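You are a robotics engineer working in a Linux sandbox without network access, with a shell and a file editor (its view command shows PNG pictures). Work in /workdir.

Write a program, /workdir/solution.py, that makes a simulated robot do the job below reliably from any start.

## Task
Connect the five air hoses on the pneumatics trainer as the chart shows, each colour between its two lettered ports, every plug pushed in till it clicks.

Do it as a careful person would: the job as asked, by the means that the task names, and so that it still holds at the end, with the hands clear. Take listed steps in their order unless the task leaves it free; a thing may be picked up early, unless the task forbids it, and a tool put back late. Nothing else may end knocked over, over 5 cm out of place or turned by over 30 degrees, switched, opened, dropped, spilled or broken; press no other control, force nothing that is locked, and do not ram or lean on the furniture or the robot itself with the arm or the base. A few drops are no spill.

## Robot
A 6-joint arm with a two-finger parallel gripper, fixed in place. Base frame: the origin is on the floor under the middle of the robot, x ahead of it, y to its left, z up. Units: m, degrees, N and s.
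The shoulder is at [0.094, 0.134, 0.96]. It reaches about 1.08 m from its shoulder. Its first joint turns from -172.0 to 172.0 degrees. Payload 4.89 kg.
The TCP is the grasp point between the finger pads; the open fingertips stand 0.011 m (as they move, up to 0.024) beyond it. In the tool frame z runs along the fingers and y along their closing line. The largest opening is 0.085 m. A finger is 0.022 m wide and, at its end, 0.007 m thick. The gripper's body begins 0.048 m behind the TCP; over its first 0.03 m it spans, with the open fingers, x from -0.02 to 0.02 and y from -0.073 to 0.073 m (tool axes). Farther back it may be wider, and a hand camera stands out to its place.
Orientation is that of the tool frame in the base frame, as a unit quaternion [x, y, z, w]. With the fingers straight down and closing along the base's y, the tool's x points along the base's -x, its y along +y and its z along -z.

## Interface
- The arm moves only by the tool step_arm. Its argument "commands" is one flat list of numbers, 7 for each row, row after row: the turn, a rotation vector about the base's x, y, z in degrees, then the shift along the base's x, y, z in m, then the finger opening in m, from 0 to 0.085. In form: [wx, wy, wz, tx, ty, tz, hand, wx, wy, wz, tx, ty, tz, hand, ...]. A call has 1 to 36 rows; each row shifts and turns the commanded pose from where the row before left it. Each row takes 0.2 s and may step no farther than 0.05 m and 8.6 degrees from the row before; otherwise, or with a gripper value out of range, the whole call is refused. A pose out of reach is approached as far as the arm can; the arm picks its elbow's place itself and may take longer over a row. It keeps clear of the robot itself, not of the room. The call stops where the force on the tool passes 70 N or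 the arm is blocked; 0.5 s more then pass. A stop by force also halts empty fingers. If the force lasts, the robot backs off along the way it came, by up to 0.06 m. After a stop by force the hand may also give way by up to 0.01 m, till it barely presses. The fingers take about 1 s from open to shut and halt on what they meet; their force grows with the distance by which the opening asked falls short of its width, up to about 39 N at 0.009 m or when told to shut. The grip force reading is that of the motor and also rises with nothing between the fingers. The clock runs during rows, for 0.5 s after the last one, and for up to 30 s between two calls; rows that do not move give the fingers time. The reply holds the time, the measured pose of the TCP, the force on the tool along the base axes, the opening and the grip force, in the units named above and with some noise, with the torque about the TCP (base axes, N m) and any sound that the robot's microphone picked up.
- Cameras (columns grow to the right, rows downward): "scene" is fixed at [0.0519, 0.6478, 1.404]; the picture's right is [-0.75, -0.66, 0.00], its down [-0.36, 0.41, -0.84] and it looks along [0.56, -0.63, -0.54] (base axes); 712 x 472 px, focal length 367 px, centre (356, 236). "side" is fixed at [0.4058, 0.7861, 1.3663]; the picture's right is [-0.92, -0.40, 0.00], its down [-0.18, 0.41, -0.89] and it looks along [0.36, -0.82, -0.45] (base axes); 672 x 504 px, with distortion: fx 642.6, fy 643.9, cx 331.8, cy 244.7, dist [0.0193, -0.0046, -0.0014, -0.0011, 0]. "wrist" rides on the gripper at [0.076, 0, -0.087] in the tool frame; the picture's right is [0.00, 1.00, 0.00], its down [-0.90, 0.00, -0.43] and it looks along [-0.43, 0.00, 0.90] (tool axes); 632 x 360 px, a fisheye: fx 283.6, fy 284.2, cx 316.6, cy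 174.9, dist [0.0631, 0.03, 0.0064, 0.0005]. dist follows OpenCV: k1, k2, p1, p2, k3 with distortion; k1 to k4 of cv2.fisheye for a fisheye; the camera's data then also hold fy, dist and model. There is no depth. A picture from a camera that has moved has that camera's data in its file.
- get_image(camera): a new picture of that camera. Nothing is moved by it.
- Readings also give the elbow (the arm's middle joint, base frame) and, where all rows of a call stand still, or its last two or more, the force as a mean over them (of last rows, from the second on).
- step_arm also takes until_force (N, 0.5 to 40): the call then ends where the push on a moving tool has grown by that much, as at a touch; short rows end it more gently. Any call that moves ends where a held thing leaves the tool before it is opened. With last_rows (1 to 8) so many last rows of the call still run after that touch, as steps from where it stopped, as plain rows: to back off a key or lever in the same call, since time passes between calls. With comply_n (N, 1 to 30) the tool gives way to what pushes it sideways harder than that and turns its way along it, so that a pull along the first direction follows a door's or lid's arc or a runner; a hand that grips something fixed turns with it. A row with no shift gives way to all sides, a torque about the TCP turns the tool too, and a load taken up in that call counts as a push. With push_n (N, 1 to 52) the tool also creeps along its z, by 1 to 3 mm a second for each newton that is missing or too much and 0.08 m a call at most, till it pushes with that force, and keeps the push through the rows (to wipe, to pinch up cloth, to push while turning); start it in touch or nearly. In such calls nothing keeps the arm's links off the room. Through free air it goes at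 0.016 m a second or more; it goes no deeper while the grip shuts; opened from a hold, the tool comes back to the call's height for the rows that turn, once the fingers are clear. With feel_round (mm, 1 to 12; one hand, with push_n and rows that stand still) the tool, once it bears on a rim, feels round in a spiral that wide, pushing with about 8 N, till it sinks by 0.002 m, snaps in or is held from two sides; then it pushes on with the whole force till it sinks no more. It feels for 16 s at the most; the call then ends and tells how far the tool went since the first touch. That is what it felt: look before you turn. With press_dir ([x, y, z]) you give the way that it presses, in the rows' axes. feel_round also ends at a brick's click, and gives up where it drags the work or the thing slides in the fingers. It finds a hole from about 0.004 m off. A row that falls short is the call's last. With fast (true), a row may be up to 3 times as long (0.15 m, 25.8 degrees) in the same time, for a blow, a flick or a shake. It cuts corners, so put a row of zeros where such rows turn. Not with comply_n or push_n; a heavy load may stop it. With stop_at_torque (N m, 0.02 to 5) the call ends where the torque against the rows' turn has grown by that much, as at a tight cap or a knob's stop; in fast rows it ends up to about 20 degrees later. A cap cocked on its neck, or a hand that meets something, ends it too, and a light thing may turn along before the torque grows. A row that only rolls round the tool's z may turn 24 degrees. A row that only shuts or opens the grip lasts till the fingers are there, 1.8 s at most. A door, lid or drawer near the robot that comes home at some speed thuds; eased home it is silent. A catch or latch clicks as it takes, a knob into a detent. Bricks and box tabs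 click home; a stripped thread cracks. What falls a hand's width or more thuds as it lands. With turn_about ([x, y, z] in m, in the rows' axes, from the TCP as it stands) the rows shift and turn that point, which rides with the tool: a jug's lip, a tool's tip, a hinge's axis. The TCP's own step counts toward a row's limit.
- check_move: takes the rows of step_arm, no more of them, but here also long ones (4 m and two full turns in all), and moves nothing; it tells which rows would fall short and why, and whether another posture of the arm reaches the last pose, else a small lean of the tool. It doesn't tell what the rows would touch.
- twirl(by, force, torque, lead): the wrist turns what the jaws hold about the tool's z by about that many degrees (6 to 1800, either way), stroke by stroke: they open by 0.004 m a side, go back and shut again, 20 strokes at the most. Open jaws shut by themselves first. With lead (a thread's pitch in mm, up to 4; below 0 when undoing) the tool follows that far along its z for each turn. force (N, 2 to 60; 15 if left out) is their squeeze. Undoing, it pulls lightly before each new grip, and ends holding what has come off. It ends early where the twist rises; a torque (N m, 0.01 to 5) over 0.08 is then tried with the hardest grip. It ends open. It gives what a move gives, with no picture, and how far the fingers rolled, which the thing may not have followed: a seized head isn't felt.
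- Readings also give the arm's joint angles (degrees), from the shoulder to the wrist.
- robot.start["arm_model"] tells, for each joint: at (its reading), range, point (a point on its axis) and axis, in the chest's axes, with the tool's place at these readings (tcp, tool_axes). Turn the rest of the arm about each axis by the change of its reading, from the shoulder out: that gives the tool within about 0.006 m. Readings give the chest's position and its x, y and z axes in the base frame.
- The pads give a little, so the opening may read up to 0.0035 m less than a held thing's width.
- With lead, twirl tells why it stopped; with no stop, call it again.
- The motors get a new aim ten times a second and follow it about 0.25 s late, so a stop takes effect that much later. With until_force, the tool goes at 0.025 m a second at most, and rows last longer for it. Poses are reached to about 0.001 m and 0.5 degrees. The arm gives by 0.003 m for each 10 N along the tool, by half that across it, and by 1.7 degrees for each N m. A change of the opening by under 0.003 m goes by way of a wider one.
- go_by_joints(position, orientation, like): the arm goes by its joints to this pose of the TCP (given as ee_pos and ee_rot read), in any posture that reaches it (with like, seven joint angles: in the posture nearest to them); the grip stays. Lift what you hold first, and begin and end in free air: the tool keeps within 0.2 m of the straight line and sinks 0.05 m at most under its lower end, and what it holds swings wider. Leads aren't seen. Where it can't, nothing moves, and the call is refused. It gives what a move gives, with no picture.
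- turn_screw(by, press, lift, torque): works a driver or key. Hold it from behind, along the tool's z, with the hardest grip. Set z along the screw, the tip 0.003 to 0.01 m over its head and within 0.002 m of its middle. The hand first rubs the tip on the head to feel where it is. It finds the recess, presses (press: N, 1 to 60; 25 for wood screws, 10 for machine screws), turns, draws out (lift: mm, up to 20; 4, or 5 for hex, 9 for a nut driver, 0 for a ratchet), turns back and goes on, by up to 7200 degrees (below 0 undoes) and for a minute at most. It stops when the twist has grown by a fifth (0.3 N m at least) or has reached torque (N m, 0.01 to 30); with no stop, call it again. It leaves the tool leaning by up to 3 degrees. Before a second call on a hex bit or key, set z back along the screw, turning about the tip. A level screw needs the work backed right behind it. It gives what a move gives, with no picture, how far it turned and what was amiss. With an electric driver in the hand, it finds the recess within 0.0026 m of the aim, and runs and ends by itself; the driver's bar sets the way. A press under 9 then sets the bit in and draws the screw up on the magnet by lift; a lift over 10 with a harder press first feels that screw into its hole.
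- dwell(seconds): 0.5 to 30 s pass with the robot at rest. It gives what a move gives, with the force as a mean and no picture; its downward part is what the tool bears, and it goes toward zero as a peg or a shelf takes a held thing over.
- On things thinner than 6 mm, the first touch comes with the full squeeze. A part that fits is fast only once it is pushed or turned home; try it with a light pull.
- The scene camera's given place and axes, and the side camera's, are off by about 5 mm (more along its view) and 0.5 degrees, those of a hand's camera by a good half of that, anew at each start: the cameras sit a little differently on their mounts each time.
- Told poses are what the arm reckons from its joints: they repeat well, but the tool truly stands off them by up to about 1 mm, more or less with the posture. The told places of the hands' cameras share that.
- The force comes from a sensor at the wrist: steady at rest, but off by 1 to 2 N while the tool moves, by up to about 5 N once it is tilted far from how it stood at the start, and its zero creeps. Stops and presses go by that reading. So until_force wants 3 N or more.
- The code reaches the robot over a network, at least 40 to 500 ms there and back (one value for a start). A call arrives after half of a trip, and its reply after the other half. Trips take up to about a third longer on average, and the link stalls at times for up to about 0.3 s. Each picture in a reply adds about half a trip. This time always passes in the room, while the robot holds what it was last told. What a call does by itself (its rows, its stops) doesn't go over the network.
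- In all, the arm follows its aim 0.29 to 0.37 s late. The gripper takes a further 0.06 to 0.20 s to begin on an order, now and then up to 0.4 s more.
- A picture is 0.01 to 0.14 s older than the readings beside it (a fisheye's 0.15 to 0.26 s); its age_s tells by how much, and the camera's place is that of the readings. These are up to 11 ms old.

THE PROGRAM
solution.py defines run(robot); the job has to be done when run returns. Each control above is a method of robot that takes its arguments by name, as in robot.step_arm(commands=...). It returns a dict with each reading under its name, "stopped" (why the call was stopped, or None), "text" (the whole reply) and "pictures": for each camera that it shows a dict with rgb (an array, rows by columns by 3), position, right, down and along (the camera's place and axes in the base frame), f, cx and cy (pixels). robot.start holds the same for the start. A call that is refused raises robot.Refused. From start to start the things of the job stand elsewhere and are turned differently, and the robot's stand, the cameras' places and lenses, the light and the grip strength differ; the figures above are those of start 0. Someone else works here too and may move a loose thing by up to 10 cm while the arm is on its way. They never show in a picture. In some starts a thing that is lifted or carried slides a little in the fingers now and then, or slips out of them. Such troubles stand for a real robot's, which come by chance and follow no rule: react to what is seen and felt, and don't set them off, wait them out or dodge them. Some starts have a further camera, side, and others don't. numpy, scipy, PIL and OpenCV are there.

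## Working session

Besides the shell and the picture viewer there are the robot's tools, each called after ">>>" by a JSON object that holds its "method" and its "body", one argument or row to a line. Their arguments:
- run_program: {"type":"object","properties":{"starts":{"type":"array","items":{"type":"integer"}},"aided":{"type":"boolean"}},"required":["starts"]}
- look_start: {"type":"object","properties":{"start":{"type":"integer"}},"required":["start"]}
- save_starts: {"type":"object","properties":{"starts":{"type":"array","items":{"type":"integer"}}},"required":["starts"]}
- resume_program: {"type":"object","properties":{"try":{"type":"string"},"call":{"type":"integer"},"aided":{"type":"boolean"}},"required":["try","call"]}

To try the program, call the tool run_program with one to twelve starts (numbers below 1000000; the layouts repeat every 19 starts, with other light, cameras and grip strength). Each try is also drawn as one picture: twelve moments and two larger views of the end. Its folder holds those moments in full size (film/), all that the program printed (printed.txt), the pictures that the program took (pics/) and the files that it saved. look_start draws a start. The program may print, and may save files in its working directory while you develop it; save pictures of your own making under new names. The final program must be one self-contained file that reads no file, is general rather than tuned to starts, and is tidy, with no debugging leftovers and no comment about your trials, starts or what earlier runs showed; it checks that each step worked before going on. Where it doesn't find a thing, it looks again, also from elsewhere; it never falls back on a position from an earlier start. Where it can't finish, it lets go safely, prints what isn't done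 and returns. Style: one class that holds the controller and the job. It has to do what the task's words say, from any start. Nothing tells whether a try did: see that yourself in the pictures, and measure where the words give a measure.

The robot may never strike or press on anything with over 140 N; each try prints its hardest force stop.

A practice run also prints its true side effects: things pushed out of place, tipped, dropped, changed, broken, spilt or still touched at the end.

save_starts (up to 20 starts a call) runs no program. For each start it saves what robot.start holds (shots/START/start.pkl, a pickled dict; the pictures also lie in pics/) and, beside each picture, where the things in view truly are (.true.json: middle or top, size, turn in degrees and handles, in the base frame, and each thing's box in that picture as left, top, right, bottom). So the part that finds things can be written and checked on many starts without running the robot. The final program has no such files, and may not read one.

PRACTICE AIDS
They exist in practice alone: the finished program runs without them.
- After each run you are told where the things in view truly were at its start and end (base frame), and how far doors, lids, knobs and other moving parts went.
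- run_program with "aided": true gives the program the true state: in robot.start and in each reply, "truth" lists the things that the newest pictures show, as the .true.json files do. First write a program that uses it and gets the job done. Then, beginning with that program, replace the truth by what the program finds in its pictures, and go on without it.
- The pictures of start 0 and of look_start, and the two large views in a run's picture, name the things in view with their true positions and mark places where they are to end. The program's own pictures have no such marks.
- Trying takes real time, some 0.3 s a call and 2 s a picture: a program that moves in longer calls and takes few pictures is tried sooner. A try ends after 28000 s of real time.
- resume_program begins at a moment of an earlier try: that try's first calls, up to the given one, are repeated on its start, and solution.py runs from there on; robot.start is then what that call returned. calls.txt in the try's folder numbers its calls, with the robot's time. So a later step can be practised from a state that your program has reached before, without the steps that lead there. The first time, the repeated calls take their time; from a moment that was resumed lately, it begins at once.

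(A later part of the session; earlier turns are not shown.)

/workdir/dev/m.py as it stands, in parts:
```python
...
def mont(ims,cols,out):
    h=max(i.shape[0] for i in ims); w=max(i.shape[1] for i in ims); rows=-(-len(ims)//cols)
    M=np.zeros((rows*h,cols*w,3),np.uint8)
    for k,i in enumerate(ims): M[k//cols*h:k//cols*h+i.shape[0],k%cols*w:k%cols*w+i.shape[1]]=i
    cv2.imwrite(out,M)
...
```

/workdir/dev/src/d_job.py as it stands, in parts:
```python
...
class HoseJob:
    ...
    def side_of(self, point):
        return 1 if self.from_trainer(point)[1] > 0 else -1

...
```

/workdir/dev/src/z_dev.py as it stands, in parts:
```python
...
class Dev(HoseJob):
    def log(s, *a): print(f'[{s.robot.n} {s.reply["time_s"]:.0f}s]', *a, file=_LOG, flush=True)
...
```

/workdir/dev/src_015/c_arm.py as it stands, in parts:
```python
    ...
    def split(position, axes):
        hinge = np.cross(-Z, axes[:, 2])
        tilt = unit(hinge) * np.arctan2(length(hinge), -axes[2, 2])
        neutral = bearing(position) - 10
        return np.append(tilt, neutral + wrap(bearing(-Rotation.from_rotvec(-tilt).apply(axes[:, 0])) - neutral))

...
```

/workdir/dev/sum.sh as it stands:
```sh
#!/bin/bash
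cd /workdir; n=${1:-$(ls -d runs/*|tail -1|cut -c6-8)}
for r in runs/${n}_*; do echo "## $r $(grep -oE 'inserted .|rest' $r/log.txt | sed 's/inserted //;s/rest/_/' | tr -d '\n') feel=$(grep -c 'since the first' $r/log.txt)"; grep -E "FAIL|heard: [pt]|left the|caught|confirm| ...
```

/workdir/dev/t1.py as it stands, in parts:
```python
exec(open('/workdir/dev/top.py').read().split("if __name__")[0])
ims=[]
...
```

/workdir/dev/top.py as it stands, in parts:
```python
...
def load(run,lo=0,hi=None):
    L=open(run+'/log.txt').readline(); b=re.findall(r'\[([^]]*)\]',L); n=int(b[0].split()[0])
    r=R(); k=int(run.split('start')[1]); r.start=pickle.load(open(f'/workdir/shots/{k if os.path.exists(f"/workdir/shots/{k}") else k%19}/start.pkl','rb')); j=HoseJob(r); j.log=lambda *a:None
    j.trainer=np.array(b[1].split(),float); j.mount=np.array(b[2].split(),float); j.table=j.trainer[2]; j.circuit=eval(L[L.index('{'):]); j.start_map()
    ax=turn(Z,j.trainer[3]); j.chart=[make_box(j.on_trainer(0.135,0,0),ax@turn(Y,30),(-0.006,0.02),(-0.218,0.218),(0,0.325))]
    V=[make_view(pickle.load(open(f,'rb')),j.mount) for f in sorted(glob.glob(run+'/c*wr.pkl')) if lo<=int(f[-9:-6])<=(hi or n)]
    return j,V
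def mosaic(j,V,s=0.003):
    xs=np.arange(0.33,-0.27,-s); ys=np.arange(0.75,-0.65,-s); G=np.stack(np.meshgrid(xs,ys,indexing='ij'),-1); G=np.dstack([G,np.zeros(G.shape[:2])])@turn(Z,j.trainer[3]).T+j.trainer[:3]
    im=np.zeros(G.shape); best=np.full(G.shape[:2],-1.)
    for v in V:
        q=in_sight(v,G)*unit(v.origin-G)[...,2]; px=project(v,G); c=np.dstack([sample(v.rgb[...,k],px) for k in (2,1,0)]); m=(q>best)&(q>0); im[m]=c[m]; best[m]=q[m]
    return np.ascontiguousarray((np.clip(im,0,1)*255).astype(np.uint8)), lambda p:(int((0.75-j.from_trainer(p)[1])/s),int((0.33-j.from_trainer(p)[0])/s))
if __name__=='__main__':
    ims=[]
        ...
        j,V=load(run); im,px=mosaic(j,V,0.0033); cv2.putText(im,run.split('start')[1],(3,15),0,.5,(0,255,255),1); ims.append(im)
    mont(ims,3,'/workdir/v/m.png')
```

>>> {"method": "run_program", "body": {
  "starts": [38,35,40,53,46,51,49,31],
  "aided": true
}}

```text
start 38: the program ran to its end; ended at 1385 s after 568 calls; force stops 0; side effects: none; picture: runs/017_start38/film.png
truly, at the start (base frame, m): red air hose middle [0.888, -0.385, 0.853]; red hose plug middle [0.813, -0.322, 0.856], turned -16.0 degrees; red hose plug middle [0.794, -0.357, 0.856], turned 130.0 degrees; yellow air hose middle [0.883, 0.214, 0.853]; yellow hose plug middle [0.812, 0.278, 0.856], turned 147.0 degrees; yellow hose plug middle [0.792, 0.254, 0.856], turned 133.0 degrees; blue air hose middle [0.857, -0.5, 0.853]; blue hose plug middle [0.773, -0.449, 0.856], turned 123.0 degrees; blue hose plug middle [0.761, -0.487, 0.856], turned 176.0 degrees; green air hose middle [0.888, 0.321, 0.853]; green hose plug middle [0.799, 0.369, 0.856], turned 165.0 degrees; green hose plug middle [0.794, 0.331, 0.856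], turned 101.0 degrees; orange air hose middle [0.772, 0.227, 0.853]; orange hose plug middle [0.684, 0.276, 0.856], turned 131.0 degrees; orange hose plug middle [0.676, 0.237, 0.856], turned 173.0 degrees; pneumatics trainer middle [0.735, -0.063, 0.879], turned -85.0 degrees
truly, at the end (base frame, m): red air hose middle [0.752, 0.138, 0.939]; red hose plug middle [0.676, 0.102, 0.921], turned -82.0 degrees; red hose plug middle [0.781, 0.106, 0.921], turned -24.0 degrees; yellow air hose middle [0.68, 0.003, 0.968]; yellow hose plug middle [0.68, 0.052, 0.921], turned 126.0 degrees; yellow hose plug middle [0.691, -0.072, 0.921], turned 64.0 degrees; blue air hose middle [0.732, -0.02, 0.978]; blue hose plug middle [0.695, -0.122, 0.921], turned -69.0 degrees; blue hose plug middle [0.785, 0.051, 0.921], turned 5.0 degrees; green air hose middle [0.757, -0.089, 0.935]; green hose plug middle [0.795, -0.053, 0.921], turned -144.0 degrees; green hose plug middle [0.7, -0.171, 0.921], turned 5.0 degrees; orange air hose middle [0.789, -0.231, 0.94]; orange hose plug middle [0.806, -0.182, 0.921], turned 49.0 degrees; orange hose plug middle [0.704, -0.222, 0.921], turned 82.0 degrees; pneumatics trainer middle [0.735, -0.063, 0.879], turned -85.0 degrees
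All five hoses are connected.
filled 10 fails 0 real 1421

start 35: the program ran to its end; ended at 1555 s after 644 calls; force stops 0; side effects: none; picture: runs/017_start35/film.png
truly, at the start (base frame, m): red air hose middle [0.773, -0.422, 0.853]; red hose plug middle [0.696, -0.361, 0.856], turned 156.0 degrees; red hose plug middle [0.678, -0.396, 0.856], turned 131.0 degrees; yellow air hose middle [0.795, 0.23, 0.853]; yellow hose plug middle [0.698, 0.25, 0.856], turned 179.0 degrees; yellow hose plug middle [0.698, 0.21, 0.856], turned 175.0 degrees; blue air hose middle [0.872, -0.542, 0.853]; blue hose plug middle [0.801, -0.474, 0.856], turned 148.0 degrees; blue hose plug middle [0.78, -0.508, 0.856], turned 169.0 degrees; green air hose middle [0.819, 0.336, 0.853]; green hose plug middle [0.721, 0.353, 0.856], turned 145.0 degrees; green hose plug middle [0.739, 0.318, 0.856], turned -76.0 degrees; orange air hose middle [0.749, 0.149, 0.853]; orange hose plug middle [0.653, 0.173, 0.856], turned 179.0 degrees; orange hose plug middle [0.652, 0.133, 0.856], turned 172.0 degrees; pneumatics trainer middle [0.754, -0.114, 0.879], turned -92.0 degrees
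truly, at the end (base frame, m): red air hose middle [0.8, 0.08, 0.984]; red hose plug middle [0.716, 0.057, 0.921], turned -77.0 degrees; red hose plug middle [0.821, 0.048, 0.921], turned -32.0 degrees; yellow air hose middle [0.748, -0.072, 0.938]; yellow hose plug middle [0.71, -0.117, 0.921], turned -91.0 degrees; yellow hose plug middle [0.714, 0.007, 0.921], turned -2.0 degrees; blue air hose middle [0.783, -0.093, 0.97]; blue hose plug middle [0.818, -0.007, 0.921], turned -18.0 degrees; blue hose plug middle [0.708, -0.167, 0.921], turned -136.0 degrees; green air hose middle [0.782, -0.187, 0.983]; green hose plug middle [0.815, -0.111, 0.921], turned -93.0 degrees; green hose plug middle [0.706, -0.217, 0.921], turned -31.0 degrees; orange air hose middle [0.793, -0.288, 0.966]; orange hose plug middle [0.81, -0.241, 0.921], turned 39.0 degrees; orange hose plug middle [0.705, -0.267, 0.922], turned 72.0 degrees; pneumatics trainer middle [0.754, -0.114, 0.879], turned -92.0 degrees
truly, parts that move: lid stopper turns from 0 (shut) to 80 (open) degrees: 0 at the start, 0 to 0 on the way, 0 at the end
All five hoses are connected.
filled 10 fails 0 real 1531

start 40: the program ran to its end; ended at 1429 s after 597 calls; force stops 0; side effects: none; picture: runs/017_start40/film.png
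truly, at the start (base frame, m): red air hose middle [0.695, -0.309, 0.853]; red hose plug middle [0.596, -0.313, 0.856], turned -159.0 degrees; red hose plug middle [0.607, -0.351, 0.856], turned -168.0 degrees; yellow air hose middle [0.851, 0.326, 0.853]; yellow hose plug middle [0.756, 0.352, 0.856], turned 180.0 degrees; yellow hose plug middle [0.754, 0.312, 0.857], turned 176.0 degrees; blue air hose middle [0.758, -0.416, 0.853]; blue hose plug middle [0.67, -0.374, 0.856], turned 166.0 degrees; blue hose plug middle [0.661, -0.412, 0.856], turned -173.0 degrees; green air hose middle [0.681, 0.304, 0.854]; green hose plug middle [0.592, 0.343, 0.856], turned -148.0 degrees; green hose plug middle [0.584, 0.303, 0.856], turned 119.0 degrees; orange air hose middle [0.709, 0.24, 0.853]; orange hose plug middle [0.611, 0.253, 0.856], turned 176.0 degrees; orange hose plug middle [0.614, 0.214, 0.856], turned 177.0 degrees
truly, at the end (base frame, m): red air hose middle [0.747, 0.142, 0.939]; red hose plug middle [0.772, 0.101, 0.921], turned 146.0 degrees; red hose plug middle [0.668, 0.112, 0.921], turned 100.0 degrees; yellow air hose middle [0.684, 0.008, 0.984]; yellow hose plug middle [0.664, 0.062, 0.921], turned -4.0 degrees; yellow hose plug middle [0.656, -0.062, 0.921], turned 49.0 degrees; blue air hose middle [0.727, -0.04, 0.974]; blue hose plug middle [0.768, 0.045, 0.921], turned -2.0 degrees; blue hose plug middle [0.653, -0.112, 0.922], turned 162.0 degrees; green air hose middle [0.703, -0.075, 0.946]; green hose plug middle [0.762, -0.059, 0.922], turned -153.0 degrees; green hose plug middle [0.65, -0.162, 0.921], turned 26.0 degrees; orange air hose middle [0.733, -0.234, 0.973]; orange hose plug middle [0.753, -0.189, 0.921], turned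 40.0 degrees; orange hose plug middle [0.646, -0.212, 0.922], turned 70.0 degrees; pneumatics trainer middle [0.701, -0.06, 0.879], turned -94.0 degrees
truly, parts that move: lid stopper turns from 0 (shut) to 80 (open) degrees: 0 at the start, 0 to 0 on the way, 0 at the end
All five hoses are connected.
filled 10 fails 0 real 1466

start 53: the program ran to its end; ended at 1234 s after 568 calls; force stops 0; side effects: none; picture: runs/017_start53/film.png
truly, at the start (base frame, m): red air hose middle [0.715, -0.218, 0.853]; red hose plug middle [0.616, -0.217, 0.856], turned -162.0 degrees; red hose plug middle [0.625, -0.256, 0.856], turned -171.0 degrees; yellow air hose middle [0.816, 0.416, 0.854]; yellow hose plug middle [0.72, 0.399, 0.856], turned -92.0 degrees; yellow hose plug middle [0.736, 0.355, 0.857], turned 24.0 degrees; blue air hose middle [0.801, -0.293, 0.853]; blue hose plug middle [0.706, -0.318, 0.856], turned -154.0 degrees; blue hose plug middle [0.724, -0.354, 0.856], turned -132.0 degrees; green air hose middle [0.697, 0.442, 0.853]; green hose plug middle [0.6, 0.452, 0.856], turned 5.0 degrees; green hose plug middle [0.604, 0.412, 0.856], turned 7.0 degrees; orange air hose middle [0.758, 0.358, 0.853]; orange hose plug middle [0.663, 0.331, 0.856], turned 166.0 degrees; orange hose plug middle [0.682, 0.295, 0.856], turned -170.0 degrees
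truly, at the end (base frame, m): red air hose middle [0.744, 0.218, 0.988]; red hose plug middle [0.66, 0.198, 0.921], turned -77.0 degrees; red hose plug middle [0.765, 0.19, 0.921], turned -32.0 degrees; yellow air hose middle [0.691, 0.084, 0.973]; yellow hose plug middle [0.658, 0.148, 0.922], turned 107.0 degrees; yellow hose plug middle [0.654, 0.023, 0.921], turned -11.0 degrees; blue air hose middle [0.7, 0.076, 0.955]; blue hose plug middle [0.653, -0.026, 0.921], turned -75.0 degrees; blue hose plug middle [0.763, 0.135, 0.921], turned -14.0 degrees; green air hose middle [0.704, 0.012, 0.944]; green hose plug middle [0.76, 0.03, 0.921], turned -149.0 degrees; green hose plug middle [0.651, -0.076, 0.921], turned -1.0 degrees; orange air hose middle [0.727, -0.154, 0.944]; orange hose plug middle [0.649, -0.127, 0.921], turned -107.0 degrees; orange hose plug middle [0.755, -0.1, 0.921], turned 40.0 degrees; pneumatics trainer middle [0.699, 0.027, 0.879], turned -92.0 degrees
All five hoses are connected.
filled 10 fails 0 real 1345

start 46: the program ran to its end; ended at 1543 s after 687 calls; force stops 0; side effects: none; picture: runs/017_start46/film.png
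truly, at the start (base frame, m): red air hose middle [0.917, -0.324, 0.853]; red hose plug middle [0.821, -0.303, 0.856], turned -177.0 degrees; red hose plug middle [0.82, -0.343, 0.856], turned 157.0 degrees; yellow air hose middle [0.895, 0.28, 0.853]; yellow hose plug middle [0.798, 0.3, 0.856], turned 179.0 degrees; yellow hose plug middle [0.798, 0.26, 0.856], turned 175.0 degrees; blue air hose middle [0.913, -0.497, 0.853]; blue hose plug middle [0.845, -0.426, 0.856], turned 145.0 degrees; blue hose plug middle [0.822, -0.459, 0.856], turned 166.0 degrees; green air hose middle [0.976, 0.376, 0.853]; green hose plug middle [0.876, 0.392, 0.856], turned 135.0 degrees; green hose plug middle [0.887, 0.354, 0.856], turned -149.0 degrees; orange air hose middle [0.895, 0.21, 0.853]; orange hose plug middle [0.798, 0.23, 0.856], turned 179.0 degrees; orange hose plug middle [0.798, 0.19, 0.856], turned 175.0 degrees
truly, at the end (base frame, m): red air hose middle [0.871, 0.144, 0.938]; red hose plug middle [0.902, 0.108, 0.921], turned 1.0 degrees; red hose plug middle [0.796, 0.108, 0.921], turned 107.0 degrees; yellow air hose middle [0.776, -0.035, 0.939]; yellow hose plug middle [0.805, -0.067, 0.921], turned -71.0 degrees; yellow hose plug middle [0.799, 0.058, 0.921], turned -177.0 degrees; blue air hose middle [0.851, -0.011, 0.951]; blue hose plug middle [0.807, -0.116, 0.921], turned -73.0 degrees; blue hose plug middle [0.904, 0.053, 0.922], turned -38.0 degrees; green air hose middle [0.871, -0.095, 0.928]; green hose plug middle [0.81, -0.166, 0.922], turned 153.0 degrees; green hose plug middle [0.909, -0.052, 0.922], turned 1.0 degrees; orange air hose middle [0.894, -0.221, 0.938]; orange hose plug middle [0.812, -0.217, 0.922], turned -144.0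 degrees; orange hose plug middle [0.916, -0.181, 0.921], turned 42.0 degrees; pneumatics trainer middle [0.85, -0.059, 0.879], turned -87.0 degrees
Setback: the fingers did not close on it alone
Setback: the fingers met something beside the plug
All five hoses are connected.
filled 10 fails 2 real 1590

start 51: the program ran to its end; ended at 1417 s after 638 calls; force stops 0; side effects: none; picture: runs/017_start51/film.png
truly, at the start (base frame, m): red air hose middle [0.946, -0.202, 0.853]; red hose plug middle [0.846, -0.198, 0.856], turned -176.0 degrees; red hose plug middle [0.857, -0.236, 0.856], turned -156.0 degrees; yellow air hose middle [0.845, 0.379, 0.853]; yellow hose plug middle [0.748, 0.4, 0.856], turned 179.0 degrees; yellow hose plug middle [0.748, 0.36, 0.856], turned 175.0 degrees; blue air hose middle [0.87, -0.336, 0.853]; blue hose plug middle [0.789, -0.28, 0.856], turned 157.0 degrees; blue hose plug middle [0.774, -0.317, 0.856], turned 178.0 degrees; green air hose middle [0.832, 0.466, 0.853]; green hose plug middle [0.74, 0.499, 0.856], turned 161.0 degrees; green hose plug middle [0.734, 0.459, 0.856], turned 159.0 degrees; orange air hose middle [0.877, 0.294, 0.853]; orange hose plug middle [0.783, 0.325, 0.856], turned 175.0 degrees; orange hose plug middle [0.779, 0.286, 0.856], turned 168.0 degrees
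truly, at the end (base frame, m): red air hose middle [0.837, 0.244, 0.962]; red hose plug middle [0.751, 0.213, 0.921], turned -73.0 degrees; red hose plug middle [0.856, 0.211, 0.921], turned -29.0 degrees; yellow air hose middle [0.787, 0.089, 0.949]; yellow hose plug middle [0.753, 0.163, 0.921], turned -10.0 degrees; yellow hose plug middle [0.756, 0.038, 0.922], turned 123.0 degrees; blue air hose middle [0.825, 0.061, 0.962]; blue hose plug middle [0.858, 0.156, 0.921], turned -15.0 degrees; blue hose plug middle [0.759, -0.012, 0.922], turned 140.0 degrees; green air hose middle [0.839, -0.009, 0.933]; green hose plug middle [0.76, -0.062, 0.921], turned 4.0 degrees; green hose plug middle [0.862, 0.051, 0.921], turned 31.0 degrees; orange air hose middle [0.85, -0.129, 0.965]; orange hose plug middle [0.865, -0.079, 0.921], turned 17.0 degrees; orange hose plug middle [0.762, -0.112, 0.921], turned 76.0 degrees; pneumatics trainer middle [0.802, 0.045, 0.879], turned -88.0 degrees
All five hoses are connected.
filled 10 fails 0 real 1487

start 49: the program ran to its end; ended at 1416 s after 628 calls; force stops 0; side effects: none; picture: runs/017_start49/film.png
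truly, at the start (base frame, m): red air hose middle [0.749, -0.329, 0.853]; red hose plug middle [0.652, -0.311, 0.856], turned -175.0 degrees; red hose plug middle [0.652, -0.35, 0.856], turned 159.0 degrees; yellow air hose middle [0.745, 0.28, 0.853]; yellow hose plug middle [0.648, 0.3, 0.856], turned 179.0 degrees; yellow hose plug middle [0.648, 0.26, 0.856], turned 175.0 degrees; blue air hose middle [0.793, -0.435, 0.853]; blue hose plug middle [0.707, -0.389, 0.856], turned 163.0 degrees; blue hose plug middle [0.696, -0.427, 0.856], turned -175.0 degrees; green air hose middle [0.853, 0.36, 0.853]; green hose plug middle [0.767, 0.411, 0.856], turned 95.0 degrees; green hose plug middle [0.758, 0.372, 0.856], turned 158.0 degrees; orange air hose middle [0.711, 0.206, 0.853]; orange hose plug middle [0.613, 0.219, 0.856], turned -174.0 degrees; orange hose plug middle [0.616, 0.179, 0.856], turned 179.0 degrees; pneumatics trainer middle [0.7, -0.068, 0.879], turned -91.0 degrees
truly, at the end (base frame, m): red air hose middle [0.738, 0.13, 0.937]; red hose plug middle [0.659, 0.103, 0.921], turned -88.0 degrees; red hose plug middle [0.764, 0.096, 0.921], turned -30.0 degrees; yellow air hose middle [0.686, -0.024, 0.984]; yellow hose plug middle [0.655, -0.072, 0.921], turned -102.0 degrees; yellow hose plug middle [0.658, 0.052, 0.921], turned -2.0 degrees; blue air hose middle [0.72, -0.039, 0.979]; blue hose plug middle [0.762, 0.04, 0.921], turned 1.0 degrees; blue hose plug middle [0.655, -0.122, 0.921], turned 105.0 degrees; green air hose middle [0.713, -0.099, 0.935]; green hose plug middle [0.761, -0.064, 0.921], turned 151.0 degrees; green hose plug middle [0.654, -0.172, 0.921], turned -1.0 degrees; orange air hose middle [0.702, -0.178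, 0.933]; orange hose plug middle [0.758, -0.194, 0.921], turned 44.0 degrees; orange hose plug middle [0.653, -0.222, 0.921], turned 133.0 degrees; pneumatics trainer middle [0.7, -0.068, 0.879], turned -91.0 degrees
truly, parts that move: lid stopper turns from 0 (shut) to 80 (open) degrees: 0 at the start, 0 to 0 on the way, 0 at the end
All five hoses are connected.
filled 10 fails 0 real 1502

start 31: the program ran to its end; ended at 1277 s after 599 calls; force stops 0; side effects: none; picture: runs/017_start31/film.png
truly, at the start (base frame, m): red air hose middle [0.877, -0.363, 0.853]; red hose plug middle [0.778, -0.365, 0.856], turned -164.0 degrees; red hose plug middle [0.787, -0.404, 0.857], turned -167.0 degrees; yellow air hose middle [0.883, 0.192, 0.854]; yellow hose plug middle [0.803, 0.251, 0.856], turned -103.0 degrees; yellow hose plug middle [0.787, 0.213, 0.857], turned -26.0 degrees; blue air hose middle [0.723, -0.387, 0.853]; blue hose plug middle [0.635, -0.359, 0.856], turned 139.0 degrees; blue hose plug middle [0.657, -0.392, 0.856], turned -60.0 degrees; green air hose middle [0.766, 0.268, 0.853]; green hose plug middle [0.692, 0.332, 0.856], turned 150.0 degrees; green hose plug middle [0.673, 0.297, 0.856], turned 134.0 degrees; orange air hose middle [0.782, 0.174, 0.853]; orange hose plug middle [0.683, 0.178, 0.856], turned -151.0 degrees; orange hose plug middle [0.69, 0.139, 0.856], turned 175.0 degrees; pneumatics trainer middle [0.747, -0.103, 0.879], turned -90.0 degrees
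truly, at the end (base frame, m): red air hose middle [0.783, 0.092, 0.988]; red hose plug middle [0.703, 0.068, 0.922], turned -75.0 degrees; red hose plug middle [0.808, 0.062, 0.922], turned -29.0 degrees; yellow air hose middle [0.738, -0.059, 0.941]; yellow hose plug middle [0.702, -0.107, 0.921], turned -61.0 degrees; yellow hose plug middle [0.703, 0.017, 0.922], turned -61.0 degrees; blue air hose middle [0.772, -0.072, 0.98]; blue hose plug middle [0.702, -0.157, 0.921], turned 171.0 degrees; blue hose plug middle [0.808, 0.007, 0.921], turned -28.0 degrees; green air hose middle [0.762, -0.133, 0.936]; green hose plug middle [0.807, -0.098, 0.922], turned -159.0 degrees; green hose plug middle [0.702, -0.207, 0.921], turned 0.0 degrees; orange air hose middle [0.784, -0.26, 0.996]; orange hose plug middle [0.806, -0.228, 0.921], turned 44.0 degrees; orange hose plug middle [0.702, -0.257, 0.921], turned 75.0 degrees; pneumatics trainer middle [0.747, -0.103, 0.879], turned -90.0 degrees
All five hoses are connected.
filled 10 fails 0 real 1366
```

```bash
cd /workdir; dev/sum.sh 017 | grep -v -e inspect -e confirm; grep -h draw runs/017*/log.txt | cut -c1-100; cat > dev/push.py <<'E'
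import re,glob,sys,numpy as np
v=lambda s:np.array(s.replace(',',' ').split(),float)
for f in sorted(glob.glob(f'/workdir/runs/{sys.argv[1]}*/log.txt')):
    row=[];feel=None
    for l in open(f):
        b=re.findall(r'\[([^][]*)\]',l)
        if 'first touch' in l: feel=v(b[1])*1000
        if '] touch' in l: t=float(l.split()[3])*1000
        if '] pushed' in l:
            p=v(b[1])*1000; F=v(b[2]); row.append(f"{t:.1f}"+(f"(f{np.hypot(*feel[:2]):.1f})" if feel is not None else '')+f">{-p[2]:.0f}"+('' if l.split()[-1]!='0' else '!noclick')+(f"/{np.hypot(*F[:2]):.0f}N" if np.hypot(*F[:2])>5 else '')); feel=None
    print(f.split('start')[1][:-8],' '.join(row))
E
python3 dev/push.py 017
cat > dev/t2.py <<'E'
exec(open('/workdir/dev/top.py').read().split("if __name__")[0])
ims=[]
for run in sys.argv[1:]:
    L=open(run+'/log.txt').read()
    for port in 'JB':
        n=int(re.search(r'\[(\d+) \d+s\] tail '+port,L)[1]); j,V=load(run,max(n-75,20),n)
        V=[v for v in V if 0.27<v.origin[2]-j.table<0.36 and v.picture['held'] is None]
        V=[v for s in (1,-1) for v in [v for v in V if j.side_of(v.origin)==s][-4:]]
        im,px=mosaic(j,V,0.0033); im=im[20:165].copy(); cv2.putText(im,run.split('start')[1]+port,(3,15),0,.5,(0,255,255),1); ims.append(im)
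mont(ims,3,'/workdir/v/m.png')
E
python3 dev/t2.py runs/017_start{38,35,40,53,46,51}
```

```text
## runs/017_start31 _JC__BH_DK_FGAE feel=0
## runs/017_start35 __J___C___B_HDKFGAE feel=0
## runs/017_start38 _JC__BHDK_FG_AE feel=0
## runs/017_start40 ___JC_BHDK__FGAE feel=1
## runs/017_start46 __JC_BH_DK_FGA_E feel=0
[313 723s] !!! FAIL advance the fingers did not close on it alone
[487 1107s] !!! FAIL advance the fingers met something beside the plug
## runs/017_start49 ___JC__BH_DK_FGAE feel=0
## runs/017_start51 ___JC_BH_DKFG_A_E feel=1
## runs/017_start53 _JC___BHDKF___GAE feel=2
[264 636s] draw [ 0.8868 -0.5432  0.9302] 161.64594153859824 20.0 20
[301 730s] draw [1.1737 0.1919 0.9302] 171.46654088622316 -20.0 -20
[517 1252s] draw [0.8046 0.4988 0.9302] -107.38919405774224 -20.0 -20
[186 445s] draw [ 0.8677 -0.4989  0.9306] 174.3905096573321 20.0 20
[244 560s] draw [ 0.9414 -0.5134  0.9297] 155.47065215040726 20.0 20
[136 318s] draw [ 0.8784 -0.4394  0.9308] 135.7904293095882 -20.0 -20
31 6.3>11 5.8>10 5.5>11 5.6>10 6.2>12 5.6>11 6.4>11 6.4>11 5.8>11 6.3>11
35 5.1>10 5.6>11 6.0>11 5.8>11 5.3>10 5.2>10 5.9>11 6.0>11 6.1>11 6.2>11
38 5.2>10 5.3>11 6.3>11 5.3>10 5.4>11/5N 4.9>10 4.3>10 5.6>11 6.6>12 4.9>10
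40 2.0(f0.5)>11 5.8>10 4.6>10 5.4>10 6.4>12 6.1>11 4.7>10 5.3>10 6.1>11 6.0>11
46 4.9>10 5.7>10 5.8>11 5.8>11 5.4>11 5.2>10 5.8>11 5.4>11 5.0>10 6.0>11
49 5.8>11 5.8>11 5.6>10 5.3>10 5.5>11 6.1>11 5.8>11 6.0>10 5.7>10 5.3>10
51 5.9>11 6.6>11 2.3(f0.8)>11 4.7>10/5N 5.9>11 6.7>12 5.9>11 5.4>10 6.1>11 6.2>11
53 3.5(f0.2)>15 6.8>13 6.8>12 6.1>13 5.5>13 6.1>14 1.9(f0.7)>12 5.7>11 6.1>13 5.8>14
```

View /workdir/v/m.png

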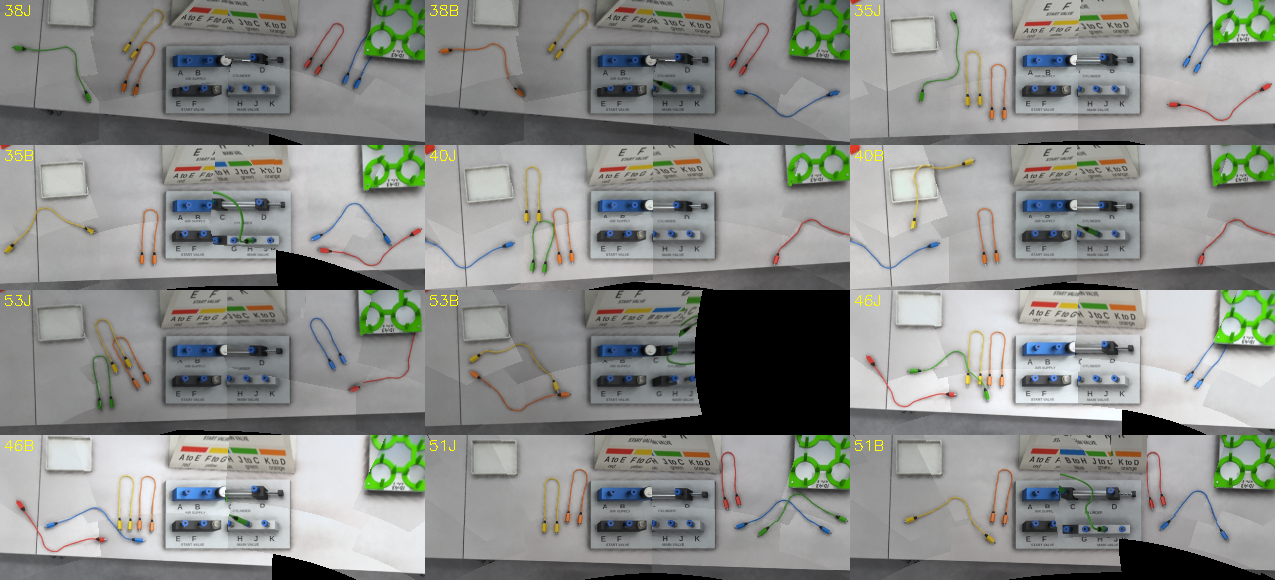

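```bash
cd /workdir && cat > dev/parks.py <<'E'
import re,glob,sys,pickle,numpy as np
np.set_printoptions(precision=0,suppress=True,linewidth=200)
v=lambda s:np.array(s.replace(',',' ').split(),float)
for run in sorted(glob.glob(f'/workdir/runs/{sys.argv[1]}*')):
    L=open(run+'/log.txt').read().split('\n'); T=v(re.findall(r'\[([^]]*)\]',L[0])[1]); a=np.radians(T[3]); R=np.array([[np.cos(a),-np.sin(a)],[np.sin(a),np.cos(a)]])
    print('#',run.split('start')[1])
    for l in L:
        b=re.findall(r'\[([^][]*)\]',l)
        if '=== advance' in l: col=l.split()[4]; filled=l.split()[5]; why=''
        if '] aside' in l: col=l.split()[-1]; why='aside'
        if '] pick' in l: st=v(b[2]); lead=float(l.split('lead')[1].split()[0])
        if '] rest' in l:
            n=int(b[0].split()[0]); c=v(b[1])[:2]; ax=v(b[2])[:2]@R; P=None
            anch=any(p in filled for p in dict(red='AE',yellow='FG',blue='BH',green='JC',orange='KD')[col])
            for f in sorted(glob.glob(run+'/c*.pkl')):
                k=int(f[-9:-6])
                if n+5<k<n+30:
                    d=pickle.load(open(f,'rb')); t=[t['centre'] for t in d['truth'] or [] if t['name']==col+' hose plug']
                    if d['held'] is None and len(t)>len(P if P is not None else []): P=(np.array(t)[:,:2]-T[:2])@R
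            if P is not None: P=P[np.argsort(np.linalg.norm(P-c,axis=1))]
            print(n,col[0],why or ('teth' if anch else 'turn'),int(st[0]),int(st[1]),round(lead,2),'plan',c*1000,int(np.degrees(np.arctan2(ax[1],ax[0]))),'' if anch else (c-0.29*ax)*1000,'got',*([] if P is None else (P*1000)[:1 if anch else 2]))
E
python3 dev/parks.py 017 | sed -E 's/ +/ /g; s/\.([] ])/\1/g; s/\[ /[/g'
```

```text
# 31
82 b aside 0 1 0.0 plan [-40 540] 149 [211 395] got [-37 538] [160 386]
196 o aside 0 1 0.0 plan [-60 -290] 99 [-10 -576] got [-57 -290] [-9 -585]
233 b turn 0 1 0.0 plan [-60 440] -109 [39 713] got [-58 445] [47 668]
338 r aside 0 1 0.0 plan [-60 440] -109 [39 713] got [-58 441] [40 713]
450 y turn 0 1 0.0 plan [-60 290] 179 [230 290] got [-58 296] [231 294]
# 35
46 r aside 0 1 0.0 plan [-80 -315] 100 [-30 -601] got [-81 -316] [-24 -618]
73 g turn 0 1 0.0 plan [-60 515] 160 [213 416] got [-55 516] [206 408]
140 g teth 0 -1 0.0 plan [0 -310] -77 got [6 -312]
157 g teth 0 -1 0.0 plan [30 -290] -82 got [33 -295]
174 g teth 0 -1 0.0 plan [-30 -290] -85 got [-28 -292]
237 y aside 0 1 0.0 plan [-80 715] 100 [-30 429] got [-78 717] [-17 453]
264 b turn 0 1 0.0 plan [-60 390] 169 [226 340] got [-60 388] [220 352]
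301 b turn 15 -1 0.0 plan [-40 -290] 100 [10 -576] got [-39 -291] [-51 -526]
376 b teth 0 1 0.0 plan [15 350] 100 got [21 332]
# 38
46 g turn 0 1 0.0 plan [-60 465] -130 [126 687] got [-59 464] [103 685]
158 o aside 0 1 0.0 plan [-40 440] -119 [105 691] got [-39 437] [94 681]
186 b turn 0 1 0.0 plan [-40 -290] 90 [-40 -580] got [-42 -290] [-46 -593]
378 y turn 15 1 0.0 plan [-80 290] -99 [-30 576] got [-87 305] [-50 558]
474 r turn 0 1 0.0 plan [-60 290] -169 [226 340] got [-61 292] [234 345]
# 40
46 r aside 0 1 0.0 plan [-80 -415] 100 [-30 -701] got [-113 -405] [-39 -682]
74 b aside 0 1 0.0 plan [-60 -315] 179 [230 -315] got [-58 -314] [233 -316]
101 b aside 15 -1 0.0 plan [-40 765] 89 [-40 475] got [-41 767] [-65 477]
216 y aside 0 1 0.0 plan [-0 540] 140 [222 354] got [2 540] [206 359]
396 y turn -25 1 0.07 plan [-60 -315] 179 [230 -315] got [-79 -302] [203 -301]
433 y turn 0 -1 0.0 plan [-80 290] -109 [19 563] got [-76 294] [-74 505]
# 46
46 r aside 0 1 0.0 plan [-80 415] -99 [-30 701] got [-81 418] [30 680]
82 g turn -15 1 0.0 plan [-80 290] -99 [-30 576] got [-83 300] [-4 539]
244 b turn 0 1 0.0 plan [-80 290] -99 [-30 576] got [-82 294] [-35 583]
374 o turn 0 1 0.0 plan [-80 290] -99 [-30 576] got [-80 291] [-42 566]
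509 y turn 0 1 0.04 plan [-60 290] -119 [85 541] got [-57 288] [64 486]
645 r teth 0 1 0.0 plan [-0 370] 91 got [10 336]
# 49
46 r aside 0 1 0.0 plan [-80 -365] 109 [19 -638] got [-78 -363] [8 -627]
74 b aside 0 1 0.0 plan [-60 440] -119 [85 691] got [-59 444] [172 626]
110 g turn 0 1 0.0 plan [-60 -290] 169 [226 -340] got [-58 -292] [240 -342]
222 y aside 0 1 0.0 plan [-60 -315] -169 [226 -265] got [-59 -315] [242 -270]
259 o aside 0 1 0.0 plan [40 540] 130 [226 318] got [38 539] [239 339]
360 y aside 0 1 0.0 plan [-80 290] -100 [-30 576] got [-82 290] [16 542]
472 y turn 0 -1 0.0 plan [-0 290] -89 [-0 580] got [-0 290] [-31 550]
# 51
46 b aside 0 1 0.0 plan [-80 -615] -99 [-30 -329] got [-78 -614] [-48 -332]
73 b aside 0 1 0.0 plan [-40 -290] 90 [-40 -580] got [-36 -290] [-50 -569]
101 g turn 0 1 0.0 plan [-60 -365] 100 [-10 -651] got [-55 -361] [-12 -622]
214 y aside 0 1 0.0 plan [-80 290] -99 [-30 576] got [-79 290] [-16 551]
345 o turn 0 1 0.0 plan [-60 -290] 100 [-10 -576] got [-58 -291] [-9 -586]
527 r turn 0 1 0.0 plan [-40 -290] 90 [-40 -580] got [-41 -292] [46 -587]
597 r teth 0 1 0.0 plan [-0 370] 106 got [18 343]
# 53
46 r aside 0 1 0.0 plan [-60 -415] 109 [39 -688] got [-58 -418] [160 -623]
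154 o aside 0 1 0.0 plan [-80 290] -100 [-30 576] got [-80 292] [-14 585]
181 y aside 0 1 0.0 plan [0 290] -100 [50 576] got [-6 300] [64 554]
211 y aside 15 1 0.0 plan [40 590] 79 [-10 304] got [39 587] [-53 320]
426 y teth 0 -1 0.0 plan [0 330] 77 got [10 326]
443 y teth 0 -1 0.0 plan [30 310] 68 got [39 302]
460 y teth 0 -1 0.0 plan [-45 330] 90 got [-34 329]
```

```bash
cd /workdir && ls && wc -l dev/src/*.py && cat dev/build.sh && cat dev/src/a_head.py
```

```text
dev
pics
runs
shots
solution.py
start0
sum.py
v
   96 dev/src/a_head.py
  377 dev/src/b_vision.py
  126 dev/src/c_arm.py
  955 dev/src/d_job.py
   63 dev/src/z_dev.py
 1617 total
#!/bin/bash
# build.sh final | dev SNAP MAXFAIL [run call]
cd /workdir; cat dev/src/[a-d]_*.py > solution.py; [ "$1" = final ] && sed -i "/self\.log(/d" solution.py
if [ "$1" = dev ]; then
  st=None; [ -n "$4" ] && st="'/workdir/runs/$4/s$(printf %03d $5).pkl'"
  printf "\nSNAP=$2; MAXFAIL=$3; STATE=$st; CALL0=${5:-0}\n" >> solution.py; cat dev/src/z_dev.py >> solution.py
fi
python3 -c "import ast;ast.parse(open('/workdir/solution.py').read())"
"""Connect the five air hoses of the pneumatics trainer as its chart shows.

The wrist camera finds the trainer, reads the chart and locates the plugs.  A
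lying plug is gripped with the hand leaning over its hose, so that it can be
turned upright and pushed into its port with the hand leaning the other way.
While the first plug of a hose goes to its port, the other end is laid out on
free table, from where it is picked up in turn.
"""
import itertools
from types import SimpleNamespace

import cv2
import numpy as np
from scipy import ndimage
from scipy.optimize import least_squares
from scipy.spatial.transform import Rotation

X, Y, Z = np.eye(3)
HAND_DOWN = np.diag([-1.0, 1.0, -1.0])
CAMERA_IN_HAND = np.array([0.076, 0.0, -0.087])
FINGERTIP = 0.024
FINGER_HALF_WIDTH = 0.011
WIDE_OPEN = 0.085

HUES = {"red": (-20, 12), "yellow": (35, 68), "blue": (195, 240),
        "green": (80, 145), "orange": (12, 35)}

# A plug, along its axis from the middle of its six-sided body toward its tip.
PLUG_RADIUS = 0.007
PLUG_REST = 0.0065
BODY_END = 0.013
PLUG_END = 0.023
GRIP_SETBACK = 0.0055
MARKS = np.array([-0.0236, -0.0136, 0.0138])  # where its hose and its body seem to end

# The trainer's frame: on the table under its middle, x to its back, y to its left.
BOARD = (0.111, 0.211, 0.012)
PORT_HEIGHT = 0.058
RING_RADIUS = 0.007
RING_HALF_HEIGHT = 0.002
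SEAT = RING_HALF_HEIGHT + BODY_END + 0.0005  # from a ring's middle to that of the plug in it
PORTS = {"A": (0.06, 0.165), "B": (0.06, 0.11), "C": (0.06, 0.005), "D": (0.06, -0.125),
         "E": (-0.045, 0.17), "F": (-0.045, 0.12), "G": (-0.045, -0.005),
         "H": (-0.045, -0.055), "J": (-0.045, -0.105), "K": (-0.045, -0.155)}
BACK_ROW, FRONT_ROW = "ABCD", "EFGHJK"
PLAIN_RINGS = "CDEFGHJK"  # A and B are blue on a blue block


# ------------------------------------------------------------------ geometry

def unit(v):
    v = np.asarray(v, float)
    return v / np.maximum(np.linalg.norm(v, axis=-1, keepdims=True), 1e-12)


def length(v):
    return np.linalg.norm(v, axis=-1)


def dot(a, b):
    return np.sum(a * b, axis=-1, keepdims=True)


def turn(axis, degrees):
    return Rotation.from_rotvec(unit(axis) * np.radians(degrees)).as_matrix()


def heading(degrees):
    return turn(Z, degrees) @ X


def bearing(v):
    return np.degrees(np.arctan2(v[1], v[0]))


def wrap(degrees):
    return (degrees + 180.0) % 360.0 - 180.0


def hand_axes(yaw, lean):
    """Fingers down, swung forward by lean and then turned about the vertical."""
    return turn(Z, yaw) @ turn(Y, -lean) @ HAND_DOWN


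def make_rod(colour, centre, axis, score=1.0, lead=0.0):
    """A plug, or with lead a piece of hose that far behind its plug; axis points to the tip."""
    return SimpleNamespace(colour=colour, centre=centre, axis=axis, score=score, lead=lead, level=False)


def sphere_points(count):
    height = 1 - (2 * np.arange(count) + 1) / count
    angle = np.arange(count) * np.pi * (3 - np.sqrt(5))
    across = np.sqrt(1 - height ** 2)
    return np.column_stack([across * np.cos(angle), across * np.sin(angle), height])
```

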